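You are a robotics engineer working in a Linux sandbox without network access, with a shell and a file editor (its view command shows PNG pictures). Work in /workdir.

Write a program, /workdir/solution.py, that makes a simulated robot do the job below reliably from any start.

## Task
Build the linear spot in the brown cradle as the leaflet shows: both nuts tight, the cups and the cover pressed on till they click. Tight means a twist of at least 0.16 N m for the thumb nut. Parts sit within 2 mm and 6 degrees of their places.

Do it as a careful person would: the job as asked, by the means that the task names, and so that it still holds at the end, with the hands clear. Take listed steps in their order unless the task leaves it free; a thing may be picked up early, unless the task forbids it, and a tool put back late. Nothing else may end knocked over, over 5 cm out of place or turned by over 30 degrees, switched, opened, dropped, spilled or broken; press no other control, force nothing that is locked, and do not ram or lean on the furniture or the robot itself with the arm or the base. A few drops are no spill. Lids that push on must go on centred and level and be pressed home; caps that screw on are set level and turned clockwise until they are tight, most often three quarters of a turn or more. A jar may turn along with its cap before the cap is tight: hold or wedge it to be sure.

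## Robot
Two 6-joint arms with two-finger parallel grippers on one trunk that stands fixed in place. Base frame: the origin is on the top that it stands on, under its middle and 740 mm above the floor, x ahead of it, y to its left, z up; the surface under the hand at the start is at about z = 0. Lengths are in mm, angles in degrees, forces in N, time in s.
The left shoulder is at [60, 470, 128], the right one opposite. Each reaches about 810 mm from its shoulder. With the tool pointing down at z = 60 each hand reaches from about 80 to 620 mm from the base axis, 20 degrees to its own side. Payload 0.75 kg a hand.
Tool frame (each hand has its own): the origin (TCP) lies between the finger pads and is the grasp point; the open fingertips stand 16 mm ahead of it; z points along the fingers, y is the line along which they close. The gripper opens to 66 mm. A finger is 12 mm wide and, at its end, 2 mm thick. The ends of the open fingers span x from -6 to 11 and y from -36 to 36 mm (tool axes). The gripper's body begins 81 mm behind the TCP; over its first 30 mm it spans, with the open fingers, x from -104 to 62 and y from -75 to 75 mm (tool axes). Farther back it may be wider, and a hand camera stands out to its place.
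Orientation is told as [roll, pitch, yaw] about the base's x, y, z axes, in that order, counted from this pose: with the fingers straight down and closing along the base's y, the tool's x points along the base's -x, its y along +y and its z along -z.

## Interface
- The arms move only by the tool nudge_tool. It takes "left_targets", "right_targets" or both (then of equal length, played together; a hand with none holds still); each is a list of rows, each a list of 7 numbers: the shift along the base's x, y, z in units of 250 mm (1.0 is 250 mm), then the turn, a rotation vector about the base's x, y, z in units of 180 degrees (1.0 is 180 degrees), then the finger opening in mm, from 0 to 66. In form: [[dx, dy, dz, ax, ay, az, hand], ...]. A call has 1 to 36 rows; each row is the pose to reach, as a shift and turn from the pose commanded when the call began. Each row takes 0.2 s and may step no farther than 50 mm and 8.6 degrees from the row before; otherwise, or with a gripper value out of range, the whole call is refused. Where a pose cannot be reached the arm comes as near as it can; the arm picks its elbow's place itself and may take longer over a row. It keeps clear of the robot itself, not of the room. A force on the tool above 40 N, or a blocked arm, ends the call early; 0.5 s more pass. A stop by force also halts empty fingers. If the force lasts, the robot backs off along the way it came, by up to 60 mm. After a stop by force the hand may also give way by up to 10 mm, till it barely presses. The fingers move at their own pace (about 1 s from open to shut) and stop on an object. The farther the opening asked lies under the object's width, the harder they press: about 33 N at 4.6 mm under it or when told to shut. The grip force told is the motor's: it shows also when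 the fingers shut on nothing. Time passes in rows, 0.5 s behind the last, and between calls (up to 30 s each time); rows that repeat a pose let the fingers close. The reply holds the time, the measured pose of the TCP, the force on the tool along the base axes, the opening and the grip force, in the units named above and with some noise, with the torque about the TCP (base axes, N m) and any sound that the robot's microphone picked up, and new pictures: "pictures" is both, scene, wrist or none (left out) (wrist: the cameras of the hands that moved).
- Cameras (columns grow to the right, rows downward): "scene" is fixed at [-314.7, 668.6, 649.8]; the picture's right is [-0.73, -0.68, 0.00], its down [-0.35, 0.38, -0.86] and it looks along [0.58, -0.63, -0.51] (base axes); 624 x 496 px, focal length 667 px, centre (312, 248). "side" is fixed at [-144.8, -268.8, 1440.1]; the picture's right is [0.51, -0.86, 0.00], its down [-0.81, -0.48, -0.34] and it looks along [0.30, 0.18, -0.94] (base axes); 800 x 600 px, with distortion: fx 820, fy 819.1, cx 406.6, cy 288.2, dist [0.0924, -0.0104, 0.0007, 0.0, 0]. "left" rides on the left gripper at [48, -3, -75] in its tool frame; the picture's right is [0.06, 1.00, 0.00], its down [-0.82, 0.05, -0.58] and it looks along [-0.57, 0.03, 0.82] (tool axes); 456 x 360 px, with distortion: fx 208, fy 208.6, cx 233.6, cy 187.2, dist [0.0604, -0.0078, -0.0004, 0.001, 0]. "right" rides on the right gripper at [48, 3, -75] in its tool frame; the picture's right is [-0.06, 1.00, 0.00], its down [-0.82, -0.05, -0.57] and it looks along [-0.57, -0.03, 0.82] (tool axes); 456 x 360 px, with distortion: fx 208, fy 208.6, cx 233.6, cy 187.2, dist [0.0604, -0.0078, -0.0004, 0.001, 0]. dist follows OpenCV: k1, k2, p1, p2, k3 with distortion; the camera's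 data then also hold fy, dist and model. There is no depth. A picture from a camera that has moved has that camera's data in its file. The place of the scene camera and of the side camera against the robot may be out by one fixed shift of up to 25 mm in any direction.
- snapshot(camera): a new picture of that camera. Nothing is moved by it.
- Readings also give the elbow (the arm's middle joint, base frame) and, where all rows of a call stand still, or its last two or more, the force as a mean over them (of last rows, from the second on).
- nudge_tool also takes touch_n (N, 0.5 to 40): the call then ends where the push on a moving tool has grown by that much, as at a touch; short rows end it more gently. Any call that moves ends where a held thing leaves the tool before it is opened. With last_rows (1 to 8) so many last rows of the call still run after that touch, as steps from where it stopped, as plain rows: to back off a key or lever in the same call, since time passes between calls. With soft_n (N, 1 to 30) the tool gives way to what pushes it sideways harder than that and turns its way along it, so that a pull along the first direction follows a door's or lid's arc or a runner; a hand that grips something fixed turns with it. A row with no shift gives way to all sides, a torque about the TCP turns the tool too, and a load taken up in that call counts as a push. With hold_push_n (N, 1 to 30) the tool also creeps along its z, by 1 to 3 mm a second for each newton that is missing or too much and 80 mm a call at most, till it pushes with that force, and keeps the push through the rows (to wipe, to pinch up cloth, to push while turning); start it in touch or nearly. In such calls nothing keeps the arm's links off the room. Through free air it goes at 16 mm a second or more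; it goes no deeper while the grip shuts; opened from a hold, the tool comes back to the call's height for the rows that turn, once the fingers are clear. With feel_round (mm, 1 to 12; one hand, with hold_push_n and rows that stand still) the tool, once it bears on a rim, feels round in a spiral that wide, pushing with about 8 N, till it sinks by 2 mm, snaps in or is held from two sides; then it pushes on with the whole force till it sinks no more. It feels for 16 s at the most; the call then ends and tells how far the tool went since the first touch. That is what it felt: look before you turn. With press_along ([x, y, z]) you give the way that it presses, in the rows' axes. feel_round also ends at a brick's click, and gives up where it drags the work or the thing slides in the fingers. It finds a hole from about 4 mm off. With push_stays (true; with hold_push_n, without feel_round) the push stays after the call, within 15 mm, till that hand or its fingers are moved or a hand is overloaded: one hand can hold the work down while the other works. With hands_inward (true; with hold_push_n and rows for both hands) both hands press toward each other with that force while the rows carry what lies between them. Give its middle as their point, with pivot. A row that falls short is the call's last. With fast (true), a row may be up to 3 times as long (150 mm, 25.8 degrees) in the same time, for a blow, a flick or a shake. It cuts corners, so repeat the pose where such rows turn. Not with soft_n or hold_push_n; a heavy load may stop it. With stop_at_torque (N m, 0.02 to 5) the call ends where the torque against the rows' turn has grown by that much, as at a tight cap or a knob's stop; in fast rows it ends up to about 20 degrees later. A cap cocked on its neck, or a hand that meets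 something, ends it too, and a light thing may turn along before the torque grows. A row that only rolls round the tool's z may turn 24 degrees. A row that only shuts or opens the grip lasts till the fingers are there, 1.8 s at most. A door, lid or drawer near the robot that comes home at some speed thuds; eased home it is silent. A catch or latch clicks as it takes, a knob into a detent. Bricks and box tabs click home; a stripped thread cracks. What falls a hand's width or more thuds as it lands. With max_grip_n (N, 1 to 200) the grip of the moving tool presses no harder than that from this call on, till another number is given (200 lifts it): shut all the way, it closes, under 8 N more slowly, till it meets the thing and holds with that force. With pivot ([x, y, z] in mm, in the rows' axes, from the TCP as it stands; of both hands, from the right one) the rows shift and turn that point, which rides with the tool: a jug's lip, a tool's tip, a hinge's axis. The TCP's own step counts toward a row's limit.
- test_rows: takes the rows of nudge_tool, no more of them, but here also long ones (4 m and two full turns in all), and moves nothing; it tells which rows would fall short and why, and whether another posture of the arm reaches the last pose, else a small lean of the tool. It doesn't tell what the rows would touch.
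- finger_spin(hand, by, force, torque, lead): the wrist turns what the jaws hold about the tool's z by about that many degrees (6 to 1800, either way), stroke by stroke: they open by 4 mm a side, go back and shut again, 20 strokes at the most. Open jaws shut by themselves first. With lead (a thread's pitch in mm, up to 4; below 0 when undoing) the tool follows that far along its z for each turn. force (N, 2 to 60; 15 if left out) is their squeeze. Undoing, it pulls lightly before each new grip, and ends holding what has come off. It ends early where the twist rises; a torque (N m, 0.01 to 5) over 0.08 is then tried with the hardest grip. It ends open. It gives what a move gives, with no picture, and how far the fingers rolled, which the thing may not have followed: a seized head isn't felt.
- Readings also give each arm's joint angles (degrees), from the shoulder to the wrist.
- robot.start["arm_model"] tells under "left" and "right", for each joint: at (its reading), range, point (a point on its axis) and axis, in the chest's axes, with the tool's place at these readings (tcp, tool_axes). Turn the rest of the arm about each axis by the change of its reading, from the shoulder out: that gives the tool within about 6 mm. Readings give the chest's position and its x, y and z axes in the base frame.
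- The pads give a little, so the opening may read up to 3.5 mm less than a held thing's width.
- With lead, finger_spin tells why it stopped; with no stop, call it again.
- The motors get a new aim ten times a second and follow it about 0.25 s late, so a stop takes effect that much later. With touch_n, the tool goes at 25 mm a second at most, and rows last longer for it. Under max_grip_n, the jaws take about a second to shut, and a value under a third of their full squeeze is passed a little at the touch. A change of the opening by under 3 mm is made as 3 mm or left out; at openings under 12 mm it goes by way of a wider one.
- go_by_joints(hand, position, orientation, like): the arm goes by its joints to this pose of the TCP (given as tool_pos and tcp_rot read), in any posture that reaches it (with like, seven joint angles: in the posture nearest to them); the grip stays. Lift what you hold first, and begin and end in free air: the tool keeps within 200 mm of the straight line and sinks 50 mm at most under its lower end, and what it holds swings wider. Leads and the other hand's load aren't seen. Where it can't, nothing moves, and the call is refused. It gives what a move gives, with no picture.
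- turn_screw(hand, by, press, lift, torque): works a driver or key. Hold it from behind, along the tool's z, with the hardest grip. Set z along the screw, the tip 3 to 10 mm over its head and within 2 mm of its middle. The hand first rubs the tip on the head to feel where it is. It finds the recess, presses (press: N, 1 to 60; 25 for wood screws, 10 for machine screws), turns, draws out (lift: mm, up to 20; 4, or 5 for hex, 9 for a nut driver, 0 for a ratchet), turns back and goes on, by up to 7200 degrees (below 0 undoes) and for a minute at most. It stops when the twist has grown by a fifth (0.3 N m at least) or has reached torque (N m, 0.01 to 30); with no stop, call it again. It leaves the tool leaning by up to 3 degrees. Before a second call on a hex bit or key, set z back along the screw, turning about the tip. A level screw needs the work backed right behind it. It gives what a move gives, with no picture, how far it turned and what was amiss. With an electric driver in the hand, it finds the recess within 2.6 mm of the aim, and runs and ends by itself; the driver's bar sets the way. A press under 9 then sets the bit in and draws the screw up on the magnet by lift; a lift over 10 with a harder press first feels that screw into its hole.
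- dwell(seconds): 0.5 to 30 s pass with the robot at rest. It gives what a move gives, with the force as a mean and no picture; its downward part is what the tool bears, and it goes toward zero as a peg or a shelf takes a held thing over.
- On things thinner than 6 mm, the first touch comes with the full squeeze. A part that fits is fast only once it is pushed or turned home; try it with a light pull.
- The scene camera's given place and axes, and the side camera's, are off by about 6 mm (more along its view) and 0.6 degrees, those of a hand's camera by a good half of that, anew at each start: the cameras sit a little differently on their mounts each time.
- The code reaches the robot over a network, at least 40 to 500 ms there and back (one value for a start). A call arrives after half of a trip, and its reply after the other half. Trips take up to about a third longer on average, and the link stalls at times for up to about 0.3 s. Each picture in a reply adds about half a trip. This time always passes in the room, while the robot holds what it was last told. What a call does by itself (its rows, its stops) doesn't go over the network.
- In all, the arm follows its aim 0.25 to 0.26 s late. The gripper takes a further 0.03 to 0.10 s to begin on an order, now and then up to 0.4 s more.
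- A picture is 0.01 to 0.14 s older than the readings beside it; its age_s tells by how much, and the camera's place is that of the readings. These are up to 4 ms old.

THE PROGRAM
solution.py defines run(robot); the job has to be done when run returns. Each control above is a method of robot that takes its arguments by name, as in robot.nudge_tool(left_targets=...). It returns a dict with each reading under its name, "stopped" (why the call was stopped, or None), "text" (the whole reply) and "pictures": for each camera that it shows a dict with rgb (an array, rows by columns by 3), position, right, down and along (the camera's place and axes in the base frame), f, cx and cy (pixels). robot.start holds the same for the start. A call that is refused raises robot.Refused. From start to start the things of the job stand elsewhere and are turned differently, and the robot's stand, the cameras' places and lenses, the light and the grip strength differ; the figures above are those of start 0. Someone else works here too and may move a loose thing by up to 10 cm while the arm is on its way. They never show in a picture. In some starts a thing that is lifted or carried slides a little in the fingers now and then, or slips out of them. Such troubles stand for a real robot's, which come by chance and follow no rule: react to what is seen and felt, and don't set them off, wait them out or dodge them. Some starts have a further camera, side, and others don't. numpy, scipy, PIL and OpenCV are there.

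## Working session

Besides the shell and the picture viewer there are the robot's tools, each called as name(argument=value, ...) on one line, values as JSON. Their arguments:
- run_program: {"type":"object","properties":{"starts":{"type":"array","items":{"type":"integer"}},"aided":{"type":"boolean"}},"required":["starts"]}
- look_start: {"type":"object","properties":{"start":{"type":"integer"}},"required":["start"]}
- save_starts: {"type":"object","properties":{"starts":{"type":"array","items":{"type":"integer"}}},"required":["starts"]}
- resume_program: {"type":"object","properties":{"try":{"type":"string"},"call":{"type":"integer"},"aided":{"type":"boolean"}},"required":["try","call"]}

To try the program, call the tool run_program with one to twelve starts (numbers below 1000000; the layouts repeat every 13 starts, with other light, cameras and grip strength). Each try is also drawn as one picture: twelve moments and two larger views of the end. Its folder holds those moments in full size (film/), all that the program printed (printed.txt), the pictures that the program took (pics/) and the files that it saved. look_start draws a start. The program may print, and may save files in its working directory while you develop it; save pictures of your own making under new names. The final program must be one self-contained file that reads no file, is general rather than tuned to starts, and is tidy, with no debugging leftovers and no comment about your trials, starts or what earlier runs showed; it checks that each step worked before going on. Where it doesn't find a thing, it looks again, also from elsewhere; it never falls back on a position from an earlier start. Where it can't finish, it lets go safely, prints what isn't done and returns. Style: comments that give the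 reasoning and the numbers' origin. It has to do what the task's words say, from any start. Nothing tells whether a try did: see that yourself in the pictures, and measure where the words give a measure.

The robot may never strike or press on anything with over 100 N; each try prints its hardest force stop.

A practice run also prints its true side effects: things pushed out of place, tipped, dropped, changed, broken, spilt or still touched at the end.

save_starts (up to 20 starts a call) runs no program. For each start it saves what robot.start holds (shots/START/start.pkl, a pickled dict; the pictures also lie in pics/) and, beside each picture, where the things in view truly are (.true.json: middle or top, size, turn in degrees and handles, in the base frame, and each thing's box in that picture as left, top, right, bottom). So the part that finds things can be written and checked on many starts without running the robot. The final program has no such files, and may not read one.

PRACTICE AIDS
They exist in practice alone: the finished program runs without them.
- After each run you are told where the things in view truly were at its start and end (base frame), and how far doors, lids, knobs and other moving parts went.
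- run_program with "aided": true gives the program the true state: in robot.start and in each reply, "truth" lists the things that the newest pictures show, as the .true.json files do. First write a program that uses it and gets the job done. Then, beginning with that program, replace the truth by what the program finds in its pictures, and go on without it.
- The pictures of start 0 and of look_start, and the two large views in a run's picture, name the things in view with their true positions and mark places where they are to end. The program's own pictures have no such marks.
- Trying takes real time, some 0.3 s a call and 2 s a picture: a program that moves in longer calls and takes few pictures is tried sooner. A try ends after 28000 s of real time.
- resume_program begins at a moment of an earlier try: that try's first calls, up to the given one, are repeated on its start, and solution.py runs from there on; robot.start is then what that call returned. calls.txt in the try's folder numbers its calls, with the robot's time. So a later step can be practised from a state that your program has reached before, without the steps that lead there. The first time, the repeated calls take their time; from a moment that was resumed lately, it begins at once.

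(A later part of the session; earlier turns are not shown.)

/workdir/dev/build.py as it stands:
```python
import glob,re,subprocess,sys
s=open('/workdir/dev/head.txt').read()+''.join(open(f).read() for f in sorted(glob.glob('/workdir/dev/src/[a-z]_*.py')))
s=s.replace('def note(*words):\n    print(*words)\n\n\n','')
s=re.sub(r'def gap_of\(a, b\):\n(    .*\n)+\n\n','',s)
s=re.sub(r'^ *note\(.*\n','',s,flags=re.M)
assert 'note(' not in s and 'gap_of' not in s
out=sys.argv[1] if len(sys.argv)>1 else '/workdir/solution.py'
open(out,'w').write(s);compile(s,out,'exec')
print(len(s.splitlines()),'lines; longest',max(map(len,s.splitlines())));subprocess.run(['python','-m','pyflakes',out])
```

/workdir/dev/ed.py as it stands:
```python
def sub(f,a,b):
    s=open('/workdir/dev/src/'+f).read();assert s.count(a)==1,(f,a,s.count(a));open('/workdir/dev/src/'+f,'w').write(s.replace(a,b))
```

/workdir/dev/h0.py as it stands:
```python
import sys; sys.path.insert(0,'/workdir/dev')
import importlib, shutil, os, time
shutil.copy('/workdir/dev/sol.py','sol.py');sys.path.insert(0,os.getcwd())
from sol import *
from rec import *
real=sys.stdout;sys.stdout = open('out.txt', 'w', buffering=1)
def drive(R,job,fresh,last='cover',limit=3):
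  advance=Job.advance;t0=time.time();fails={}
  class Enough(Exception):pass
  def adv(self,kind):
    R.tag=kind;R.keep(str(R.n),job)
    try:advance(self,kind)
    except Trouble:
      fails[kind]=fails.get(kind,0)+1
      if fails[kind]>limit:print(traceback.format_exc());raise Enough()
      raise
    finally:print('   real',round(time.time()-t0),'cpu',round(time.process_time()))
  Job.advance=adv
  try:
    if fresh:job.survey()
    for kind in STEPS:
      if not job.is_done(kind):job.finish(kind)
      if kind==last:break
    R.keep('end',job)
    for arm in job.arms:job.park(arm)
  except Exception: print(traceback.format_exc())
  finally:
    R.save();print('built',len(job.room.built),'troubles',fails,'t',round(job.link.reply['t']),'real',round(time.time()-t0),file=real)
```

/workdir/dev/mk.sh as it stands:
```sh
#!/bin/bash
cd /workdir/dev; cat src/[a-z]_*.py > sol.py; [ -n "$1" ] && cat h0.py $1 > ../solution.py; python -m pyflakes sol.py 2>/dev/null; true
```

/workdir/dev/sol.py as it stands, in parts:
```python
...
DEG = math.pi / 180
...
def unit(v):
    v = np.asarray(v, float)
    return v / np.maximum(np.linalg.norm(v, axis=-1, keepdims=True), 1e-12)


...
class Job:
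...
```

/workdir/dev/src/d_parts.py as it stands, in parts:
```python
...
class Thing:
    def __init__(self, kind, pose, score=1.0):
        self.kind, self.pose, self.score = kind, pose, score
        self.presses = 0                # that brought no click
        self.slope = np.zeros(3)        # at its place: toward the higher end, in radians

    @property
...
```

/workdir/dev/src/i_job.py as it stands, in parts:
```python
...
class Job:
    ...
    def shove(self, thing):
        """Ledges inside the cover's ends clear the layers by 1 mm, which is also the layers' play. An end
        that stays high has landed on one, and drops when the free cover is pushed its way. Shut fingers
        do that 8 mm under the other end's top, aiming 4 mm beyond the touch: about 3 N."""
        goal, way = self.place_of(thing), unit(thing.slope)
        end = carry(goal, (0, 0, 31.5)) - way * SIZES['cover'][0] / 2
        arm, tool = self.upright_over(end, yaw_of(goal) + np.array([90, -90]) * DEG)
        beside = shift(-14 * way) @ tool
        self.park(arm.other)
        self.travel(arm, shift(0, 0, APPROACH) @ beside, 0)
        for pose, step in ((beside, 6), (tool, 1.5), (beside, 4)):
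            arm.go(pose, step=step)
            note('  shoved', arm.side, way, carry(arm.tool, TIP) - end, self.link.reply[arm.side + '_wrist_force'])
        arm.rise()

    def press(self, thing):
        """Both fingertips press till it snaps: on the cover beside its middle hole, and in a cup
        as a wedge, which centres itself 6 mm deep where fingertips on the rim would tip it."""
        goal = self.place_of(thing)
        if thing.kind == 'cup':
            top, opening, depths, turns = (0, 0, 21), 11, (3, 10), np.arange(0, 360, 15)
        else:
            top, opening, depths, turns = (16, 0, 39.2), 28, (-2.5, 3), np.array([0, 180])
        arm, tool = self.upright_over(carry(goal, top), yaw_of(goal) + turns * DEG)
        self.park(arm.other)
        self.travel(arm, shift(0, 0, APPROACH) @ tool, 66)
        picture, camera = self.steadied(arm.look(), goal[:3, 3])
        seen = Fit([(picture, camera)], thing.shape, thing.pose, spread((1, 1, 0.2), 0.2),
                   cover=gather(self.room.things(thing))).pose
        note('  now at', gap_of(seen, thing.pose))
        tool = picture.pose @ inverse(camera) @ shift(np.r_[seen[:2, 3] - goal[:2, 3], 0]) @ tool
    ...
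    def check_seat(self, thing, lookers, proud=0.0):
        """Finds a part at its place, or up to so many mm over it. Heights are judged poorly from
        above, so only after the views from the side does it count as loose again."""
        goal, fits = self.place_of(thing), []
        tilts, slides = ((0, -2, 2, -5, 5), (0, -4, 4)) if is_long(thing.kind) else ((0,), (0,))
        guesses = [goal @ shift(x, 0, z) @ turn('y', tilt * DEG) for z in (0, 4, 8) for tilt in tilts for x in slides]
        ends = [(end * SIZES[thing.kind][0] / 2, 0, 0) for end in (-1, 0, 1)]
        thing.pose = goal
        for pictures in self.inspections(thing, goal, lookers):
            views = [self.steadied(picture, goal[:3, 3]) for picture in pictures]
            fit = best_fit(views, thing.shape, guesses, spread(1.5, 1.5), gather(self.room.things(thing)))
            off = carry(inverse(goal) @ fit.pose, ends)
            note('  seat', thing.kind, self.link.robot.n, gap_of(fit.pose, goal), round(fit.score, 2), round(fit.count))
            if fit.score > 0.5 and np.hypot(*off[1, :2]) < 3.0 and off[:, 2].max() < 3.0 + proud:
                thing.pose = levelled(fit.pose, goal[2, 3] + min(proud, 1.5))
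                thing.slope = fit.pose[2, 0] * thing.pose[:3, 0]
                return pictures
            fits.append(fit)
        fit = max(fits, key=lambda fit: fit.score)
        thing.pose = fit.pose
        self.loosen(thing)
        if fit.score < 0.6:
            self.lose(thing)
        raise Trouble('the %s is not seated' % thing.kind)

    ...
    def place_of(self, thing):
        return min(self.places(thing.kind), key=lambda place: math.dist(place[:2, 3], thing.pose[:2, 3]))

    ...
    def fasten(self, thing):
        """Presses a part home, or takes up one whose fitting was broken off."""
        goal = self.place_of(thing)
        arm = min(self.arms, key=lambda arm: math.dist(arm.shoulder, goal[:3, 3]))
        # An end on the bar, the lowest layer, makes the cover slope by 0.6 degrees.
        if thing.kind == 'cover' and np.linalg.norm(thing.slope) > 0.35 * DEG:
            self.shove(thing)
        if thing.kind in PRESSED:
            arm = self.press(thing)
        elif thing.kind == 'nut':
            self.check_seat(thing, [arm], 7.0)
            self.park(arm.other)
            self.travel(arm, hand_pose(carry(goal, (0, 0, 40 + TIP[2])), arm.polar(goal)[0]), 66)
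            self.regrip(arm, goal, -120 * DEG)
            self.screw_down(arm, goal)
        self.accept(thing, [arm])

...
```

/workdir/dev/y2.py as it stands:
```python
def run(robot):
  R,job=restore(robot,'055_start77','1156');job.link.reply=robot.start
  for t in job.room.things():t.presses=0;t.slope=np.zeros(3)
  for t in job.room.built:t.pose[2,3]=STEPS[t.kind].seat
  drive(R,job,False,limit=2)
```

```bash
cd /workdir/dev; cat > /tmp/e.py <<'E'
from ed import sub
sub('i_job.py','''                thing.slope = fit.pose[2, 0] * thing.pose[:3, 0]
''','''                thing.misfit = off
''')
sub('d_parts.py','''        self.slope = np.zeros(3)        # at its place: toward the higher end, in radians
''','''        self.misfit = np.zeros((3, 3))  # where its ends and middle were last seen, in its place's frame
''')
sub('i_job.py','''        that stays high has landed on one, and drops when the free cover is pushed its way. Shut fingers
        do that 8 mm under the other end's top, aiming 4 mm beyond the touch: about 3 N."""
        goal, way = self.place_of(thing), unit(thing.slope)
''','''        that stays high has landed on one, and drops when the free cover is pushed its way; a level
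        cover rests on the cups, and is pushed toward the middle. Shut fingers do that 8 mm under
        the top's edge, aiming 4 mm beyond the touch: about 3 N."""
        goal, rise = self.place_of(thing), thing.misfit[2, 2] - thing.misfit[0, 2]
        way = goal[:3, 0] * math.copysign(1, rise if abs(rise) > 1.4 else -thing.misfit[1, 0])
''')
sub('i_job.py','''        # An end on the bar, the lowest layer, makes the cover slope by 0.6 degrees.
        if thing.kind == 'cover' and np.linalg.norm(thing.slope) > 0.35 * DEG:
''','''        if thing.kind == 'cover' and thing.misfit[:, 2].max() > 2.6:     # 1.5 mm if free, 4 on the bar
''')
sub('i_job.py','28, (-2.5, 3), np','28, (-4, 3), np')
E
PYTHONPATH=.:$PYTHONPATH python /tmp/e.py; sed -i 's/t.slope=np.zeros(3)/t.misfit=np.zeros((3,3))/' y2.py; ./mk.sh y2.py; python -c "import sol"; grep -n "def thread" -A20 src/i_job.py
```

```text
343:    def thread(self, arm, goal, lookers):
344-        """Takes the held part through its gates and down. Tells whether it got there."""
345-        step = STEPS[arm.held.kind]
346-        for height in step.gates:
347-            gate, below = levelled(goal, height), max(height - 5, step.let_go)
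348-            if (arm.tool @ arm.hold)[2, 3] < height + HOVER:
349-                arm.settle(gate @ inverse(arm.hold), arm.hold[:3, 3], 0.3, 0.2 * DEG)
350-                note('  at the gate', gap_of(arm.tool @ arm.hold, levelled(goal, height)))
351-            elif not self.line_up(arm, gate, lookers):
352-                return False
353-            if all(self.lower_part(arm, gate, below, 4.0, sway) > below + 3 for sway in (SWAY, 2 * SWAY)):
354-                return False
355-        if below > step.let_go:
356-            self.lower_part(arm, goal, step.let_go, 2.0 if arm.held.kind == 'clip' else 4.0)
357-        x, y, z = (arm.tool @ arm.hold - goal)[:3, 3]
358-        return math.hypot(x, y) < 4 and z < max(10, step.let_go - step.seat + 4)
359-
360-    def insert(self, arm, goal):
361-        """Gives the arms whose cameras see the part at its place."""
362-        top = STEPS[arm.held.kind].gates[0]
363-        above = levelled(goal, top + HOVER + 12)
```

resume_program(try="055_start77", call=1156)

```text
start 77: the program ran to its end; ended at 3410 s after 110 calls; force stops 0; side effects: none; picture: runs/062_start77/film.png
truly, at the start (base frame, mm): heat sink middle [215.0, 444.0, 27.0], turned 71.0 degrees; copper bar middle [334.0, 358.0, 16.0], turned -95.0 degrees; led strip middle [407.0, 367.0, 15.0], turned -86.0 degrees; lens carrier middle [573.0, 397.0, 4.0], turned 178.0 degrees; spring clip middle [197.0, -359.0, 8.0], turned 12.0 degrees; spring clip middle [279.0, -480.0, 8.0], turned 129.0 degrees; cell lens middle [211.0, 188.0, 8.0], turned -48.0 degrees; cell lens middle [518.0, 80.0, 8.0], turned -157.0 degrees; cell lens middle [446.0, -41.0, 8.0], turned 111.0 degrees; cell lens middle [159.0, 96.0, 8.0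], turned 125.0 degrees; cell lens middle [263.0, -2.0, 8.0], turned -92.0 degrees; thumb nut middle [326.0, -254.0, 7.0], turned 56.0 degrees; thumb nut middle [446.0, 141.0, 7.0], turned 119.0 degrees; glare cup middle [338.0, -310.0, 10.0], turned 16.0 degrees; glare cup middle [447.0, 44.0, 10.0], turned -126.0 degrees; glare cup middle [275.0, -85.0, 10.0], turned 83.0 degrees
truly, at the end (base frame, mm): heat sink middle [380.0, 40.0, 37.0], turned 90.0 degrees; copper bar middle [381.0, 40.0, 42.0], turned -90.0 degrees; led strip middle [380.0, 41.0, 45.0], turned -90.0 degrees; lens carrier middle [380.0, 40.0, 50.0], turned 90.0 degrees; spring clip middle [380.0, 181.0, 33.0], turned 90.0 degrees; spring clip middle [381.0, -100.0, 33.0], turned -90.0 degrees; cell lens middle [381.0, 72.0, 55.0], turned -31.0 degrees; cell lens middle [380.0, 104.0, 55.0], turned 163.0 degrees; cell lens middle [380.0, 40.0, 55.0], turned 89.0 degrees; thumb nut middle [380.0, -58.0, 61.0], turned 145.0 degrees; thumb nut middle [380.0, 138.0, 61.0], turned -4.0 degrees; glare cup middle [380.0, 8.0, 64.0], turned 30.0 degrees; glare cup middle [380.0, 72.0, 64.0], turned 144.0 degrees; glare cup middle [381.0, 104.0, 64.0], turned 77.0 degrees; glare cup middle [380.0, -24.0, 64.0], turned -176.0 degrees; glare cup middle [380.0, 40.0, 64.0], turned -49.0 degrees
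built 19 troubles {} t 3410 real 386
```

```bash
cd /workdir/dev; grep -v "aligned" ../runs/062_start77/out.txt | cut -c1-150 | tail -36
```

```text
  refit cover [-0.21 -0.34  1.06 -0.09 -0.01 -0.05] 0.98 267
  refit cover [ 0.1  -0.14 -0.06  0.05  0.06  0.  ] 1.0 274
  at grasp [ 0.72 -0.92  0.78  0.81  0.48 -0.32]
  in hand [-0.24 -0.64  0.15  0.03  0.03 -0.01] 1.0 255 42.2
  in hand [-0.06 -0.05  0.04 -0.07  0.   -0.02] 0.98 255 42.2
  in hand [-0.02  0.07  0.02 -0.04 -0.   -0.01] 0.96 255 42.2
  measured [ 0.2   0.06 -0.2   0.09  0.01  0.07] 0.97 off [ 2.06  1.45  9.1  -0.22 -0.65  0.2 ]
  settled 1181 [-0.61 -0.4   0.01]
  measured [-0.05 -0.05  0.06 -0.06 -0.   -0.04] 0.97 off [ 1.04 -1.53  8.95 -0.8  -0.39 -0.07]
  settled 1187 [ 0.22  0.28 -0.16]
  lowered to 63.0 1193 [-0.49  1.08 -4.78  0.51  0.87  0.15] [-3.0, -4.4, -1.8]
  measured [ 0.09 -0.15  0.04 -0.2  -0.03 -0.07] 0.94 off [ 1.34 -1.57  4.58 -0.76 -0.38 -0.31]
  settled 1199 [ 0.23  0.43 -0.14]
  measured [-0.15  0.06  0.04  0.08  0.04  0.02] 0.94 off [ 0.08 -0.3   5.72 -0.49 -0.07  0.16]
  settled 1204 [-0.22 -0.14 -0.05]
  lowered to 46.0 1209 [-0.65  0.94 -6.52  0.37  0.87  0.03] [-3.0, -4.2, -1.2]
  at the gate [ 0.06 -0.21  0.17  0.09  0.6  -0.15]
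  lowered to 39.0 1222 [-0.45  0.01 -4.    0.83  0.85 -0.22] [-0.8, -1.8, 3.2]
  lowered to 37.0 1230 [-0.04  0.22  3.27  0.56  0.62  0.22] [1.5, -0.1, 5.7]
  seat cover 1237 [ 0.6   0.02  3.46 -0.56 -1.22  0.15] 0.98 402
   real 311 cpu 2
CHECKPOINT 1237 1237
  shoved right [-0.01  1.    0.  ] [ -0.56 -13.69  -0.28] [-1.6, -1.8, -1.2]
  shoved right [-0.01  1.    0.  ] [ 0.79 -4.06 -0.38] [-0.7, -3.6, 0.6]
  shoved right [-0.01  1.    0.  ] [ -1.86 -11.71   0.68] [-0.4, 0.6, -0.7]
  now at [ 0.41  0.14 -0.02  0.   -0.04  0.16]
  touch left 0.5779812274827805 [-0.75  0.32  0.63  0.09  0.34  0.02] 27.8 3.006933141525925
  pushed 12 [ 0.04  0.16 -0.18] 28.2 [1.6, -1.9, 9.6]
  pushed 15 [-0.11  0.55 -0.47] 28.2 [2.7, -3.0, 13.9]
  pushed 18 [-0.16  0.54 -0.67] 28.2 [-0.1, 0.2, 14.5]
  # 1260 {'heard': 'snap'}
  pushed 21 [-0.29 -0.03 -1.43] 28.2 [0.6, -0.5, 16.9]
  seat cover 1265 [ 0.28  0.64  0.25 -0.12 -0.02  0.18] 1.0 252
  sink at [ 0.26 -1.19 -0.08]
   real 384 cpu 3
CHECKPOINT end 1265
```

```bash
cd /workdir/dev; cp -r src old/src_ctx13b; python build.py /tmp/tidy.py; cat > y1.py <<'E'
def run(robot):
  R=Rec(robot);job=Job(R);drive(R,job,True,limit=7)
E
./mk.sh y1.py
```

```text
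2176 lines; longest 120
python3.13: No module named pyflakes
```

run_program(starts=[78,79,80,81,82,83,84,85,86,87,88,89])

```text
start 78: the program ran to its end; ended at 3810 s after 1681 calls; force stops 0; side effects: ls clip2 is still touched; picture: runs/063_start78/film.png
truly, at the start (base frame, mm): heat sink middle [77.0, 219.0, 27.0], turned 77.0 degrees; copper bar middle [220.0, 327.0, 2.0], turned -98.0 degrees; led strip middle [362.0, 295.0, 15.0], turned -90.0 degrees; lens carrier middle [450.0, 237.0, 4.0], turned 155.0 degrees; spring clip middle [563.0, -363.0, 8.0], turned 99.0 degrees; spring clip middle [292.0, -386.0, 8.0], turned -79.0 degrees; cell lens middle [113.0, -3.0, 8.0], turned -161.0 degrees; cell lens middle [50.0, -170.0, 8.0], turned -163.0 degrees; cell lens middle [256.0, -12.0, 8.0], turned -151.0 degrees; cell lens middle [462.0, 24.0, 8.0], turned -163.0 degrees; thumb nut middle [268.0, 160.0, 7.0], turned 98.0 degrees; thumb nut middle [434.0, 72.0, 7.0], turned 114.0 degrees; glare cup middle [491.0, -43.0, 10.0], turned -69.0 degrees; glare cup middle [385.0, -164.0, 10.0], turned -94.0 degrees; glare cup middle [219.0, -342.0, 10.0], turned 174.0 degrees; glare cup middle [325.0, -279.0, 10.0], turned 169.0 degrees
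truly, at the end (base frame, mm): heat sink middle [330.0, -10.0, 37.0], turned 90.0 degrees; copper bar middle [331.0, -10.0, 42.0], turned -90.0 degrees; led strip middle [331.0, -10.0, 45.0], turned -90.0 degrees; lens carrier middle [331.0, -10.0, 50.0], turned 90.0 degrees; spring clip middle [563.0, -363.0, 8.0], turned 99.0 degrees; spring clip middle [334.0, -149.0, 66.0], turned -89.0 degrees; cell lens middle [330.0, 54.0, 55.0], turned 70.0 degrees; cell lens middle [331.0, -42.0, 55.0], turned 174.0 degrees; cell lens middle [331.0, 22.0, 55.0], turned 26.0 degrees; thumb nut middle [330.0, 88.0, 61.0], turned -27.0 degrees; thumb nut middle [330.0, -108.0, 61.0], turned -89.0 degrees; glare cup middle [330.0, 54.0, 64.0], turned -29.0 degrees; glare cup middle [331.0, -74.0, 64.0], turned -115.0 degrees; glare cup middle [331.0, -10.0, 64.0], turned -137.0 degrees; glare cup middle [331.0, -42.0, 64.0], turned -69.0 degrees; glare cup middle [331.0, 22.0, 64.0], turned 31.0 degrees
built 16 troubles {'clip': 8} t 3810 real 4399

start 79: the program ran to its end; ended at 3124 s after 1302 calls; force stops 0; side effects: none; picture: runs/063_start79/film.png
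truly, at the start (base frame, mm): heat sink middle [288.0, 321.0, 27.0], turned -94.0 degrees; copper bar middle [361.0, 331.0, 16.0], turned -90.0 degrees; led strip middle [425.0, 351.0, 15.0], turned -84.0 degrees; lens carrier middle [607.0, 379.0, 4.0], turned -32.0 degrees; spring clip middle [425.0, -201.0, 8.0], turned -13.0 degrees; spring clip middle [320.0, -368.0, 8.0], turned 84.0 degrees; cell lens middle [233.0, 182.0, 8.0], turned 94.0 degrees; cell lens middle [283.0, -288.0, 8.0], turned 68.0 degrees; cell lens middle [214.0, -199.0, 8.0], turned -176.0 degrees; thumb nut middle [434.0, 199.0, 7.0], turned 26.0 degrees; thumb nut middle [526.0, 261.0, 7.0], turned -23.0 degrees; glare cup middle [180.0, -369.0, 10.0], turned -158.0 degrees; glare cup middle [284.0, -12.0, 10.0], turned 89.0 degrees; glare cup middle [272.0, -171.0, 10.0], turned -103.0 degrees; glare cup middle [521.0, -147.0, 10.0], turned -116.0 degrees; glare cup middle [424.0, -118.0, 10.0], turned 136.0 degrees
truly, at the end (base frame, mm): heat sink middle [380.0, 40.0, 37.0], turned -90.0 degrees; copper bar middle [381.0, 40.0, 42.0], turned -90.0 degrees; led strip middle [381.0, 40.0, 45.0], turned -90.0 degrees; lens carrier middle [381.0, 41.0, 50.0], turned -90.0 degrees; spring clip middle [379.0, 181.0, 33.0], turned 90.0 degrees; spring clip middle [381.0, -100.0, 33.0], turned -91.0 degrees; cell lens middle [381.0, 73.0, 55.0], turned 109.0 degrees; cell lens middle [381.0, 41.0, 55.0], turned 38.0 degrees; cell lens middle [381.0, 105.0, 55.0], turned -104.0 degrees; cell lens middle [381.0, 9.0, 55.0], turned -123.0 degrees; glare cup middle [381.0, -23.0, 64.0], turned 78.0 degrees; glare cup middle [381.0, 105.0, 64.0], turned 6.0 degrees; glare cup middle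 [381.0, 41.0, 64.0], turned -116.0 degrees; glare cup middle [381.0, 9.0, 64.0], turned -76.0 degrees; glare cup middle [381.0, 73.0, 64.0], turned 130.0 degrees; spot cover middle [380.0, 40.0, 55.0], turned -90.0 degrees
built 19 troubles {'nut': 1} t 3124 real 3267

start 80: the program ran to its end; ended at 3324 s after 1340 calls; force stops 0; side effects: none; picture: runs/063_start80/film.png
truly, at the start (base frame, mm): heat sink middle [194.0, 326.0, 27.0], turned 81.0 degrees; copper bar middle [355.0, 270.0, 16.0], turned -86.0 degrees; led strip middle [529.0, 175.0, 1.0], turned -92.0 degrees; lens carrier middle [258.0, 0.0, 4.0], turned -65.0 degrees; spring clip middle [378.0, -574.0, 8.0], turned -58.0 degrees; spring clip middle [634.0, -286.0, 8.0], turned -109.0 degrees; cell lens middle [239.0, -336.0, 8.0], turned 153.0 degrees; cell lens middle [191.0, -363.0, 8.0], turned 123.0 degrees; thumb nut middle [109.0, 21.0, 7.0], turned -9.0 degrees; thumb nut middle [362.0, -231.0, 7.0], turned -157.0 degrees; glare cup middle [321.0, -492.0, 10.0], turned 60.0 degrees; glare cup middle [224.0, -151.0, 10.0], turned -17.0 degrees; glare cup middle [349.0, -315.0, 10.0], turned 75.0 degrees; glare cup middle [244.0, -384.0, 10.0], turned 9.0 degrees; glare cup middle [490.0, -506.0, 10.0], turned -15.0 degrees; spot cover middle [472.0, -323.0, 19.0], turned -78.0 degrees
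truly, at the end (base frame, mm): heat sink middle [380.0, -60.0, 37.0], turned -90.0 degrees; copper bar middle [381.0, -60.0, 42.0], turned -90.0 degrees; led strip middle [381.0, -59.0, 45.0], turned -90.0 degrees; lens carrier middle [381.0, -59.0, 50.0], turned -90.0 degrees; spring clip middle [380.0, 81.0, 33.0], turned 90.0 degrees; spring clip middle [380.0, -201.0, 33.0], turned -90.0 degrees; cell lens middle [381.0, -91.0, 55.0], turned 131.0 degrees; cell lens middle [381.0, -59.0, 55.0], turned -118.0 degrees; thumb nut middle [380.0, 38.0, 61.0], turned -52.0 degrees; thumb nut middle [380.0, -158.0, 61.0], turned -154.0 degrees; glare cup middle [381.0, -123.0, 64.0], turned -140.0 degrees; glare cup middle [380.0, 5.0, 64.0], turned 30.0 degrees; glare cup middle [381.0, -59.0, 64.0], turned 100.0 degrees; glare cup middle [380.0, -27.0, 64.0], turned 114.0 degrees; glare cup middle [381.0, -91.0, 64.0], turned 147.0 degrees; spot cover middle [380.0, -60.0, 55.0], turned -90.0 degrees
built 19 troubles {'lens': 1} t 3324 real 3390

start 81: the program ran to its end; ended at 2829 s after 1202 calls; force stops 0; side effects: none; picture: runs/063_start81/film.png
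truly, at the start (base frame, mm): heat sink middle [218.0, 367.0, 27.0], turned -95.0 degrees; copper bar middle [357.0, 332.0, 16.0], turned -86.0 degrees; led strip middle [412.0, 345.0, 15.0], turned -90.0 degrees; lens carrier middle [462.0, 312.0, 4.0], turned 90.0 degrees; spring clip middle [429.0, -149.0, 8.0], turned 57.0 degrees; spring clip middle [189.0, -88.0, 8.0], turned -75.0 degrees; cell lens middle [344.0, -167.0, 8.0], turned 20.0 degrees; cell lens middle [287.0, 178.0, 8.0], turned -98.0 degrees; cell lens middle [364.0, -313.0, 8.0], turned 115.0 degrees; cell lens middle [440.0, -15.0, 8.0], turned 75.0 degrees; cell lens middle [383.0, -507.0, 8.0], turned 85.0 degrees; thumb nut middle [250.0, -2.0, 7.0], turned -138.0 degrees; thumb nut middle [135.0, 50.0, 7.0], turned -103.0 degrees; glare cup middle [209.0, -345.0, 10.0], turned 40.0 degrees; glare cup middle [288.0, -431.0, 10.0], turned 121.0 degrees; glare cup middle [443.0, -427.0, 10.0], turned 26.0 degrees
truly, at the end (base frame, mm): heat sink middle [381.0, 40.0, 37.0], turned 90.0 degrees; copper bar middle [381.0, 39.0, 42.0], turned -90.0 degrees; led strip middle [381.0, 40.0, 45.0], turned -90.0 degrees; lens carrier middle [381.0, 40.0, 50.0], turned 90.0 degrees; spring clip middle [380.0, -100.0, 33.0], turned -90.0 degrees; spring clip middle [380.0, 181.0, 33.0], turned 90.0 degrees; cell lens middle [381.0, 72.0, 55.0], turned 78.0 degrees; cell lens middle [381.0, 105.0, 55.0], turned 171.0 degrees; cell lens middle [380.0, 40.0, 55.0], turned 171.0 degrees; cell lens middle [380.0, 8.0, 55.0], turned 134.0 degrees; cell lens middle [381.0, -24.0, 55.0], turned -102.0 degrees; thumb nut middle [380.0, -58.0, 61.0], turned -22.0 degrees; thumb nut middle [381.0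, 138.0, 61.0], turned -101.0 degrees; glare cup middle [381.0, -24.0, 64.0], turned 114.0 degrees; glare cup middle [381.0, 40.0, 64.0], turned 152.0 degrees; glare cup middle [381.0, 8.0, 64.0], turned 137.0 degrees
built 19 troubles {} t 2829 real 2935

start 82: the program ran to its end; ended at 3168 s after 1212 calls; force stops 0; side effects: none; picture: runs/063_start82/film.png
truly, at the start (base frame, mm): heat sink middle [226.0, 335.0, 27.0], turned -105.0 degrees; copper bar middle [321.0, 235.0, 16.0], turned -90.0 degrees; led strip middle [401.0, 264.0, 15.0], turned -91.0 degrees; lens carrier middle [500.0, 313.0, 4.0], turned -102.0 degrees; spring clip middle [253.0, -377.0, 8.0], turned -1.0 degrees; spring clip middle [464.0, -104.0, 8.0], turned 70.0 degrees; cell lens middle [302.0, -10.0, 8.0], turned 168.0 degrees; cell lens middle [437.0, -248.0, 8.0], turned 100.0 degrees; thumb nut middle [421.0, 97.0, 7.0], turned -96.0 degrees; thumb nut middle [173.0, 66.0, 7.0], turned 63.0 degrees; glare cup middle [248.0, -15.0, 10.0], turned 3.0 degrees; glare cup middle [308.0, -152.0, 10.0], turned 172.0 degrees; glare cup middle [324.0, -280.0, 10.0], turned -151.0 degrees; glare cup middle [462.0, -448.0, 10.0], turned -99.0 degrees; glare cup middle [452.0, -517.0, 10.0], turned -70.0 degrees; spot cover middle [596.0, -340.0, 19.0], turned 20.0 degrees
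truly, at the end (base frame, mm): heat sink middle [380.0, -60.0, 37.0], turned -90.0 degrees; copper bar middle [380.0, -59.0, 42.0], turned -90.0 degrees; led strip middle [381.0, -60.0, 45.0], turned -90.0 degrees; lens carrier middle [381.0, -60.0, 50.0], turned -90.0 degrees; spring clip middle [380.0, -200.0, 33.0], turned -91.0 degrees; spring clip middle [381.0, 81.0, 33.0], turned 90.0 degrees; thumb nut middle [381.0, 38.0, 61.0], turned -50.0 degrees; thumb nut middle [380.0, -158.0, 61.0], turned 41.0 degrees; glare cup middle [381.0, 4.0, 64.0], turned -35.0 degrees; glare cup middle [380.0, -124.0, 64.0], turned -94.0 degrees; glare cup middle [381.0, -60.0, 64.0], turned -152.0 degrees; glare cup middle [381.0, -92.0, 64.0], turned -71.0 degrees; glare cup middle [381.0, -28.0, 64.0], turned 77.0 degrees; spot cover middle [380.0, -60.0, 55.0], turned 90.0 degrees; label feeder middle [333.0, 860.0, 35.0], turned -90.0 degrees
built 19 troubles {} t 3168 real 3431

start 83: the program ran to its end; ended at 3231 s after 1310 calls; force stops 0; side effects: none; picture: runs/063_start83/film.png
truly, at the start (base frame, mm): heat sink middle [162.0, 276.0, 27.0], turned 46.0 degrees; copper bar middle [326.0, 271.0, 16.0], turned -100.0 degrees; led strip middle [412.0, 245.0, 15.0], turned -90.0 degrees; lens carrier middle [517.0, 329.0, 4.0], turned 54.0 degrees; spring clip middle [308.0, -382.0, 8.0], turned 87.0 degrees; spring clip middle [455.0, -307.0, 8.0], turned 124.0 degrees; cell lens middle [434.0, -202.0, 8.0], turned 164.0 degrees; cell lens middle [435.0, 85.0, 8.0], turned 49.0 degrees; cell lens middle [507.0, -40.0, 8.0], turned -160.0 degrees; cell lens middle [324.0, -452.0, 8.0], turned 79.0 degrees; cell lens middle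 [392.0, -304.0, 8.0], turned -52.0 degrees; thumb nut middle [314.0, -196.0, 7.0], turned -1.0 degrees; thumb nut middle [449.0, -79.0, 7.0], turned -86.0 degrees; glare cup middle [280.0, -145.0, 10.0], turned -150.0 degrees; glare cup middle [516.0, -110.0, 10.0], turned 127.0 degrees; glare cup middle [197.0, -412.0, 10.0], turned -90.0 degrees
truly, at the end (base frame, mm): heat sink middle [380.0, -60.0, 37.0], turned 90.0 degrees; copper bar middle [380.0, -59.0, 42.0], turned -90.0 degrees; led strip middle [380.0, -60.0, 45.0], turned -90.0 degrees; lens carrier middle [381.0, -60.0, 50.0], turned -90.0 degrees; spring clip middle [380.0, 81.0, 33.0], turned 90.0 degrees; spring clip middle [381.0, -201.0, 33.0], turned -90.0 degrees; cell lens middle [381.0, 4.0, 55.0], turned 177.0 degrees; thumb nut middle [380.0, -158.0, 61.0], turned 111.0 degrees; thumb nut middle [380.0, 38.0, 61.0], turned -7.0 degrees; glare cup middle [381.0, -60.0, 64.0], turned -80.0 degrees; glare cup middle [381.0, -28.0, 64.0], turned 166.0 degrees; glare cup middle [381.0, -92.0, 64.0], turned 31.0 degrees; glare cup middle [381.0, -124.0, 64.0], turned 168.0 degrees; glare cup middle [381.0, 4.0, 64.0], turned 174.0 degrees; spot cover middle [380.0, -60.0, 55.0], turned -90.0 degrees
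built 19 troubles {'cup': 1} t 3231 real 3282

start 84: the program ran to its end; ended at 3361 s after 1260 calls; force stops 0; side effects: none; picture: runs/063_start84/film.png
truly, at the start (base frame, mm): heat sink middle [185.0, 286.0, 27.0], turned 28.0 degrees; copper bar middle [362.0, 266.0, 16.0], turned -90.0 degrees; led strip middle [412.0, 245.0, 15.0], turned -90.0 degrees; lens carrier middle [563.0, 217.0, 4.0], turned 175.0 degrees; spring clip middle [335.0, -291.0, 8.0], turned -10.0 degrees; spring clip middle [458.0, 30.0, 8.0], turned -165.0 degrees; cell lens middle [508.0, -328.0, 8.0], turned -47.0 degrees; cell lens middle [303.0, -48.0, 8.0], turned -82.0 degrees; cell lens middle [420.0, -508.0, 8.0], turned 16.0 degrees; cell lens middle [155.0, -266.0, 8.0], turned 22.0 degrees; thumb nut middle [234.0, -28.0, 7.0], turned -129.0 degrees; thumb nut middle [121.0, 60.0, 7.0], turned -126.0 degrees; glare cup middle [500.0, -91.0, 10.0], turned 76.0 degrees; glare cup middle [444.0, -192.0, 10.0], turned -118.0 degrees; glare cup middle [496.0, -262.0, 10.0], turned 5.0 degrees; glare cup middle [255.0, -177.0, 10.0], turned -66.0 degrees
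truly, at the end (base frame, mm): heat sink middle [380.0, -60.0, 37.0], turned -90.0 degrees; copper bar middle [381.0, -59.0, 42.0], turned -90.0 degrees; led strip middle [381.0, -59.0, 45.0], turned -90.0 degrees; lens carrier middle [380.0, -59.0, 50.0], turned 90.0 degrees; spring clip middle [380.0, -200.0, 33.0], turned -90.0 degrees; spring clip middle [380.0, 81.0, 33.0], turned 89.0 degrees; cell lens middle [380.0, -91.0, 56.0], turned -114.0 degrees; cell lens middle [380.0, -123.0, 56.0], turned -7.0 degrees; cell lens middle [380.0, -59.0, 56.0], turned -169.0 degrees; thumb nut middle [380.0, -158.0, 61.0], turned -79.0 degrees; thumb nut middle [380.0, 38.0, 61.0], turned -91.0 degrees; glare cup middle [380.0, 5.0, 64.0], turned 135.0 degrees; glare cup middle [380.0, -59.0, 64.0], turned -8.0 degrees; glare cup middle [380.0, -91.0, 64.0], turned 34.0 degrees; glare cup middle [380.0, -123.0, 64.0], turned -34.0 degrees; glare cup middle [380.0, -27.0, 64.0], turned 28.0 degrees
built 19 troubles {} t 3361 real 3584

start 85: the program ran to its end; ended at 3000 s after 1225 calls; force stops 0; side effects: none; picture: runs/063_start85/film.png
truly, at the start (base frame, mm): heat sink middle [243.0, 317.0, 27.0], turned 79.0 degrees; copper bar middle [335.0, 349.0, 16.0], turned -90.0 degrees; led strip middle [450.0, 363.0, 11.0], turned -76.0 degrees; lens carrier middle [544.0, 417.0, 4.0], turned 92.0 degrees; spring clip middle [211.0, -202.0, 8.0], turned 43.0 degrees; spring clip middle [286.0, -214.0, 8.0], turned -64.0 degrees; cell lens middle [456.0, 213.0, 8.0], turned 145.0 degrees; cell lens middle [279.0, 101.0, 8.0], turned 160.0 degrees; cell lens middle [214.0, -19.0, 8.0], turned 175.0 degrees; cell lens middle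 [303.0, -377.0, 8.0], turned 169.0 degrees; cell lens middle [141.0, -334.0, 8.0], turned -73.0 degrees; thumb nut middle [293.0, -74.0, 7.0], turned 117.0 degrees; thumb nut middle [225.0, -64.0, 7.0], turned -23.0 degrees; glare cup middle [141.0, 25.0, 10.0], turned 139.0 degrees; glare cup middle [500.0, -96.0, 10.0], turned 17.0 degrees; glare cup middle [512.0, 48.0, 10.0], turned -90.0 degrees
truly, at the end (base frame, mm): heat sink middle [380.0, 40.0, 37.0], turned 90.0 degrees; copper bar middle [381.0, 40.0, 42.0], turned -90.0 degrees; led strip middle [381.0, 40.0, 45.0], turned -90.0 degrees; lens carrier middle [381.0, 40.0, 50.0], turned 90.0 degrees; spring clip middle [381.0, 181.0, 33.0], turned 90.0 degrees; spring clip middle [380.0, -101.0, 33.0], turned -90.0 degrees; cell lens middle [381.0, 72.0, 55.0], turned -29.0 degrees; cell lens middle [380.0, 104.0, 55.0], turned 38.0 degrees; cell lens middle [381.0, 40.0, 55.0], turned 5.0 degrees; cell lens middle [380.0, 8.0, 55.0], turned -171.0 degrees; thumb nut middle [380.0, -58.0, 61.0], turned 147.0 degrees; thumb nut middle [380.0, 138.0, 61.0], turned -44.0 degrees; glare cup middle [381.0, 104.0, 64.0], turned -174.0 degrees; glare cup middle [381.0, 40.0, 64.0], turned 100.0 degrees; glare cup middle [381.0, 72.0, 64.0], turned -144.0 degrees; glare cup middle [381.0, -24.0, 64.0], turned 6.0 degrees
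built 19 troubles {} t 3000 real 3234

start 86: the program ran to its end; ended at 3026 s after 1258 calls; force stops 0; side effects: none; picture: runs/063_start86/film.png
truly, at the start (base frame, mm): heat sink middle [38.0, 233.0, 27.0], turned -46.0 degrees; copper bar middle [251.0, 312.0, 2.0], turned -82.0 degrees; led strip middle [360.0, 333.0, 15.0], turned -108.0 degrees; lens carrier middle [493.0, 248.0, 4.0], turned -105.0 degrees; spring clip middle [491.0, -274.0, 8.0], turned 6.0 degrees; spring clip middle [283.0, -412.0, 8.0], turned -142.0 degrees; cell lens middle [462.0, 98.0, 8.0], turned -86.0 degrees; cell lens middle [273.0, -118.0, 8.0], turned -15.0 degrees; cell lens middle [449.0, -5.0, 8.0], turned -54.0 degrees; cell lens middle [160.0, -43.0, 8.0], turned -147.0 degrees; cell lens middle [388.0, -147.0, 8.0], turned -165.0 degrees; thumb nut middle [223.0, 38.0, 7.0], turned 66.0 degrees; thumb nut middle [297.0, -3.0, 7.0], turned -151.0 degrees; glare cup middle [308.0, 147.0, 10.0], turned 158.0 degrees; glare cup middle [466.0, -117.0, 10.0], turned 166.0 degrees; glare cup middle [117.0, -293.0, 10.0], turned -164.0 degrees
truly, at the end (base frame, mm): heat sink middle [380.0, 40.0, 37.0], turned -90.0 degrees; copper bar middle [379.0, 41.0, 42.0], turned -90.0 degrees; led strip middle [380.0, 41.0, 45.0], turned -90.0 degrees; lens carrier middle [380.0, 41.0, 50.0], turned -90.0 degrees; spring clip middle [380.0, 181.0, 33.0], turned 90.0 degrees; spring clip middle [381.0, -100.0, 33.0], turned -90.0 degrees; cell lens middle [380.0, 73.0, 56.0], turned 102.0 degrees; cell lens middle [380.0, 9.0, 56.0], turned 112.0 degrees; cell lens middle [380.0, 41.0, 56.0], turned -139.0 degrees; cell lens middle [380.0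, 105.0, 56.0], turned 80.0 degrees; thumb nut middle [380.0, 138.0, 61.0], turned 140.0 degrees; thumb nut middle [380.0, -58.0, 61.0], turned -94.0 degrees; glare cup middle [380.0, 105.0, 64.0], turned 78.0 degrees; glare cup middle [380.0, 41.0, 64.0], turned -151.0 degrees; glare cup middle [380.0, -23.0, 64.0], turned 151.0 degrees; glare cup middle [380.0, 73.0, 64.0], turned -119.0 degrees
built 19 troubles {'bar': 1} t 3026 real 3158

start 87: the program ran to its end; ended at 2817 s after 1213 calls; force stops 0; side effects: none; picture: runs/063_start87/film.png
truly, at the start (base frame, mm): heat sink middle [224.0, 439.0, 27.0], turned -93.0 degrees; copper bar middle [318.0, 269.0, 16.0], turned -109.0 degrees; led strip middle [412.0, 345.0, 15.0], turned -90.0 degrees; lens carrier middle [505.0, 355.0, 4.0], turned 18.0 degrees; spring clip middle [258.0, -184.0, 8.0], turned -64.0 degrees; spring clip middle [86.0, -21.0, 8.0], turned 75.0 degrees; cell lens middle [434.0, 29.0, 8.0], turned 46.0 degrees; cell lens middle [338.0, -412.0, 8.0], turned -126.0 degrees; cell lens middle [238.0, -352.0, 8.0], turned -138.0 degrees; cell lens middle [336.0, -146.0, 8.0], turned -38.0 degrees; thumb nut middle [135.0, 130.0, 7.0], turned 124.0 degrees; thumb nut middle [182.0, 4.0, 7.0], turned 32.0 degrees; glare cup middle [165.0, -233.0, 10.0], turned 37.0 degrees; glare cup middle [212.0, 92.0, 10.0], turned -17.0 degrees; glare cup middle [524.0, -33.0, 10.0], turned -62.0 degrees; glare cup middle [466.0, -488.0, 10.0], turned -109.0 degrees
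truly, at the end (base frame, mm): heat sink middle [380.0, 40.0, 37.0], turned 90.0 degrees; copper bar middle [381.0, 40.0, 42.0], turned -90.0 degrees; led strip middle [381.0, 40.0, 45.0], turned -90.0 degrees; lens carrier middle [381.0, 40.0, 50.0], turned -90.0 degrees; spring clip middle [381.0, -100.0, 33.0], turned -90.0 degrees; spring clip middle [381.0, 181.0, 33.0], turned 90.0 degrees; cell lens middle [381.0, 104.0, 55.0], turned -69.0 degrees; cell lens middle [381.0, 8.0, 55.0], turned 173.0 degrees; cell lens middle [381.0, 72.0, 55.0], turned 2.0 degrees; cell lens middle [381.0, 40.0, 55.0], turned -74.0 degrees; thumb nut middle [381.0, 138.0, 61.0], turned -166.0 degrees; thumb nut middle [380.0, -58.0, 61.0], turned 127.0 degrees; glare cup middle [381.0, 72.0, 64.0], turned 91.0 degrees; glare cup middle [381.0, 104.0, 64.0], turned -93.0 degrees; glare cup middle [381.0, 40.0, 64.0], turned -7.0 degrees; glare cup middle [381.0, 8.0, 64.0], turned 29.0 degrees
built 19 troubles {'cover': 1} t 2817 real 3138

start 88: the program ran to its end; ended at 2684 s after 1169 calls; force stops 0; side effects: none; picture: runs/063_start88/film.png
truly, at the start (base frame, mm): heat sink middle [208.0, 177.0, 27.0], turned -78.0 degrees; copper bar middle [331.0, 357.0, 16.0], turned -80.0 degrees; led strip middle [451.0, 322.0, 11.0], turned -100.0 degrees; lens carrier middle [615.0, 313.0, 4.0], turned -16.0 degrees; spring clip middle [252.0, -395.0, 8.0], turned -10.0 degrees; spring clip middle [249.0, -29.0, 8.0], turned 105.0 degrees; cell lens middle [273.0, -143.0, 8.0], turned 5.0 degrees; cell lens middle [480.0, 68.0, 8.0], turned 62.0 degrees; cell lens middle [216.0, -264.0, 8.0], turned -65.0 degrees; thumb nut middle [296.0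, -68.0, 7.0], turned -9.0 degrees; thumb nut middle [137.0, 10.0, 7.0], turned -54.0 degrees; glare cup middle [302.0, 52.0, 10.0], turned -47.0 degrees; glare cup middle [410.0, -205.0, 10.0], turned -37.0 degrees; glare cup middle [357.0, -404.0, 10.0], turned 98.0 degrees; glare cup middle [219.0, -119.0, 10.0], turned -9.0 degrees; glare cup middle [191.0, -481.0, 10.0], turned 170.0 degrees
truly, at the end (base frame, mm): heat sink middle [380.0, 40.0, 37.0], turned -90.0 degrees; copper bar middle [381.0, 40.0, 42.0], turned -90.0 degrees; led strip middle [381.0, 40.0, 45.0], turned -90.0 degrees; lens carrier middle [381.0, 40.0, 50.0], turned -90.0 degrees; spring clip middle [379.0, -101.0, 33.0], turned -90.0 degrees; spring clip middle [381.0, 181.0, 33.0], turned 90.0 degrees; cell lens middle [381.0, 72.0, 55.0], turned 26.0 degrees; cell lens middle [381.0, 40.0, 55.0], turned 104.0 degrees; cell lens middle [381.0, -25.0, 55.0], turned -178.0 degrees; cell lens middle [381.0, 104.0, 55.0], turned -5.0 degrees; cell lens middle [381.0, 8.0, 55.0], turned -14.0 degrees; thumb nut middle [380.0, -58.0, 61.0], turned 52.0 degrees; thumb nut middle [381.0, 138.0, 61.0], turned -112.0 degrees; glare cup middle [381.0, 72.0, 64.0], turned -97.0 degrees; glare cup middle [381.0, 40.0, 64.0], turned 59.0 degrees; glare cup middle [381.0, 8.0, 64.0], turned 174.0 degrees
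built 19 troubles {'cup': 1} t 2684 real 2933

start 89: the program ran to its end; ended at 3242 s after 1416 calls; force stops 0; side effects: none; picture: runs/063_start89/film.png
truly, at the start (base frame, mm): heat sink middle [248.0, 353.0, 27.0], turned -89.0 degrees; copper bar middle [306.0, 279.0, 16.0], turned -87.0 degrees; led strip middle [363.0, 306.0, 15.0], turned -89.0 degrees; lens carrier middle [469.0, 347.0, 4.0], turned -70.0 degrees; spring clip middle [229.0, -171.0, 8.0], turned 73.0 degrees; spring clip middle [202.0, -378.0, 8.0], turned 130.0 degrees; cell lens middle [309.0, -306.0, 8.0], turned 13.0 degrees; cell lens middle [155.0, -25.0, 8.0], turned -129.0 degrees; cell lens middle [248.0, -42.0, 8.0], turned 64.0 degrees; thumb nut middle [152.0, 334.0, 7.0], turned 154.0 degrees; thumb nut middle [428.0, 144.0, 7.0], turned 61.0 degrees; glare cup middle [401.0, 61.0, 10.0], turned 179.0 degrees; glare cup middle [161.0, -102.0, 10.0], turned 178.0 degrees; glare cup middle [273.0, -251.0, 10.0], turned -12.0 degrees; glare cup middle [401.0, -313.0, 10.0], turned -97.0 degrees; glare cup middle [358.0, -461.0, 10.0], turned 176.0 degrees
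truly, at the end (base frame, mm): heat sink middle [330.0, -10.0, 37.0], turned -90.0 degrees; copper bar middle [331.0, -10.0, 42.0], turned -90.0 degrees; led strip middle [331.0, -10.0, 45.0], turned -90.0 degrees; lens carrier middle [330.0, -10.0, 50.0], turned -90.0 degrees; spring clip middle [331.0, -150.0, 33.0], turned -90.0 degrees; spring clip middle [330.0, 131.0, 33.0], turned 90.0 degrees; cell lens middle [330.0, -74.0, 55.0], turned -17.0 degrees; cell lens middle [330.0, 54.0, 55.0], turned 98.0 degrees; cell lens middle [329.0, -10.0, 55.0], turned 165.0 degrees; cell lens middle [329.0, 22.0, 55.0], turned 135.0 degrees; thumb nut middle [330.0, -108.0, 61.0], turned -68.0 degrees; thumb nut middle [330.0, 88.0, 61.0], turned 35.0 degrees; glare cup middle [330.0, 54.0, 64.0], turned 98.0 degrees; glare cup middle [330.0, -74.0, 64.0], turned -138.0 degrees; glare cup middle [330.0, -10.0, 64.0], turned 114.0 degrees; glare cup middle [330.0, -42.0, 64.0], turned 3.0 degrees
built 19 troubles {'cup': 5} t 3242 real 3558
```

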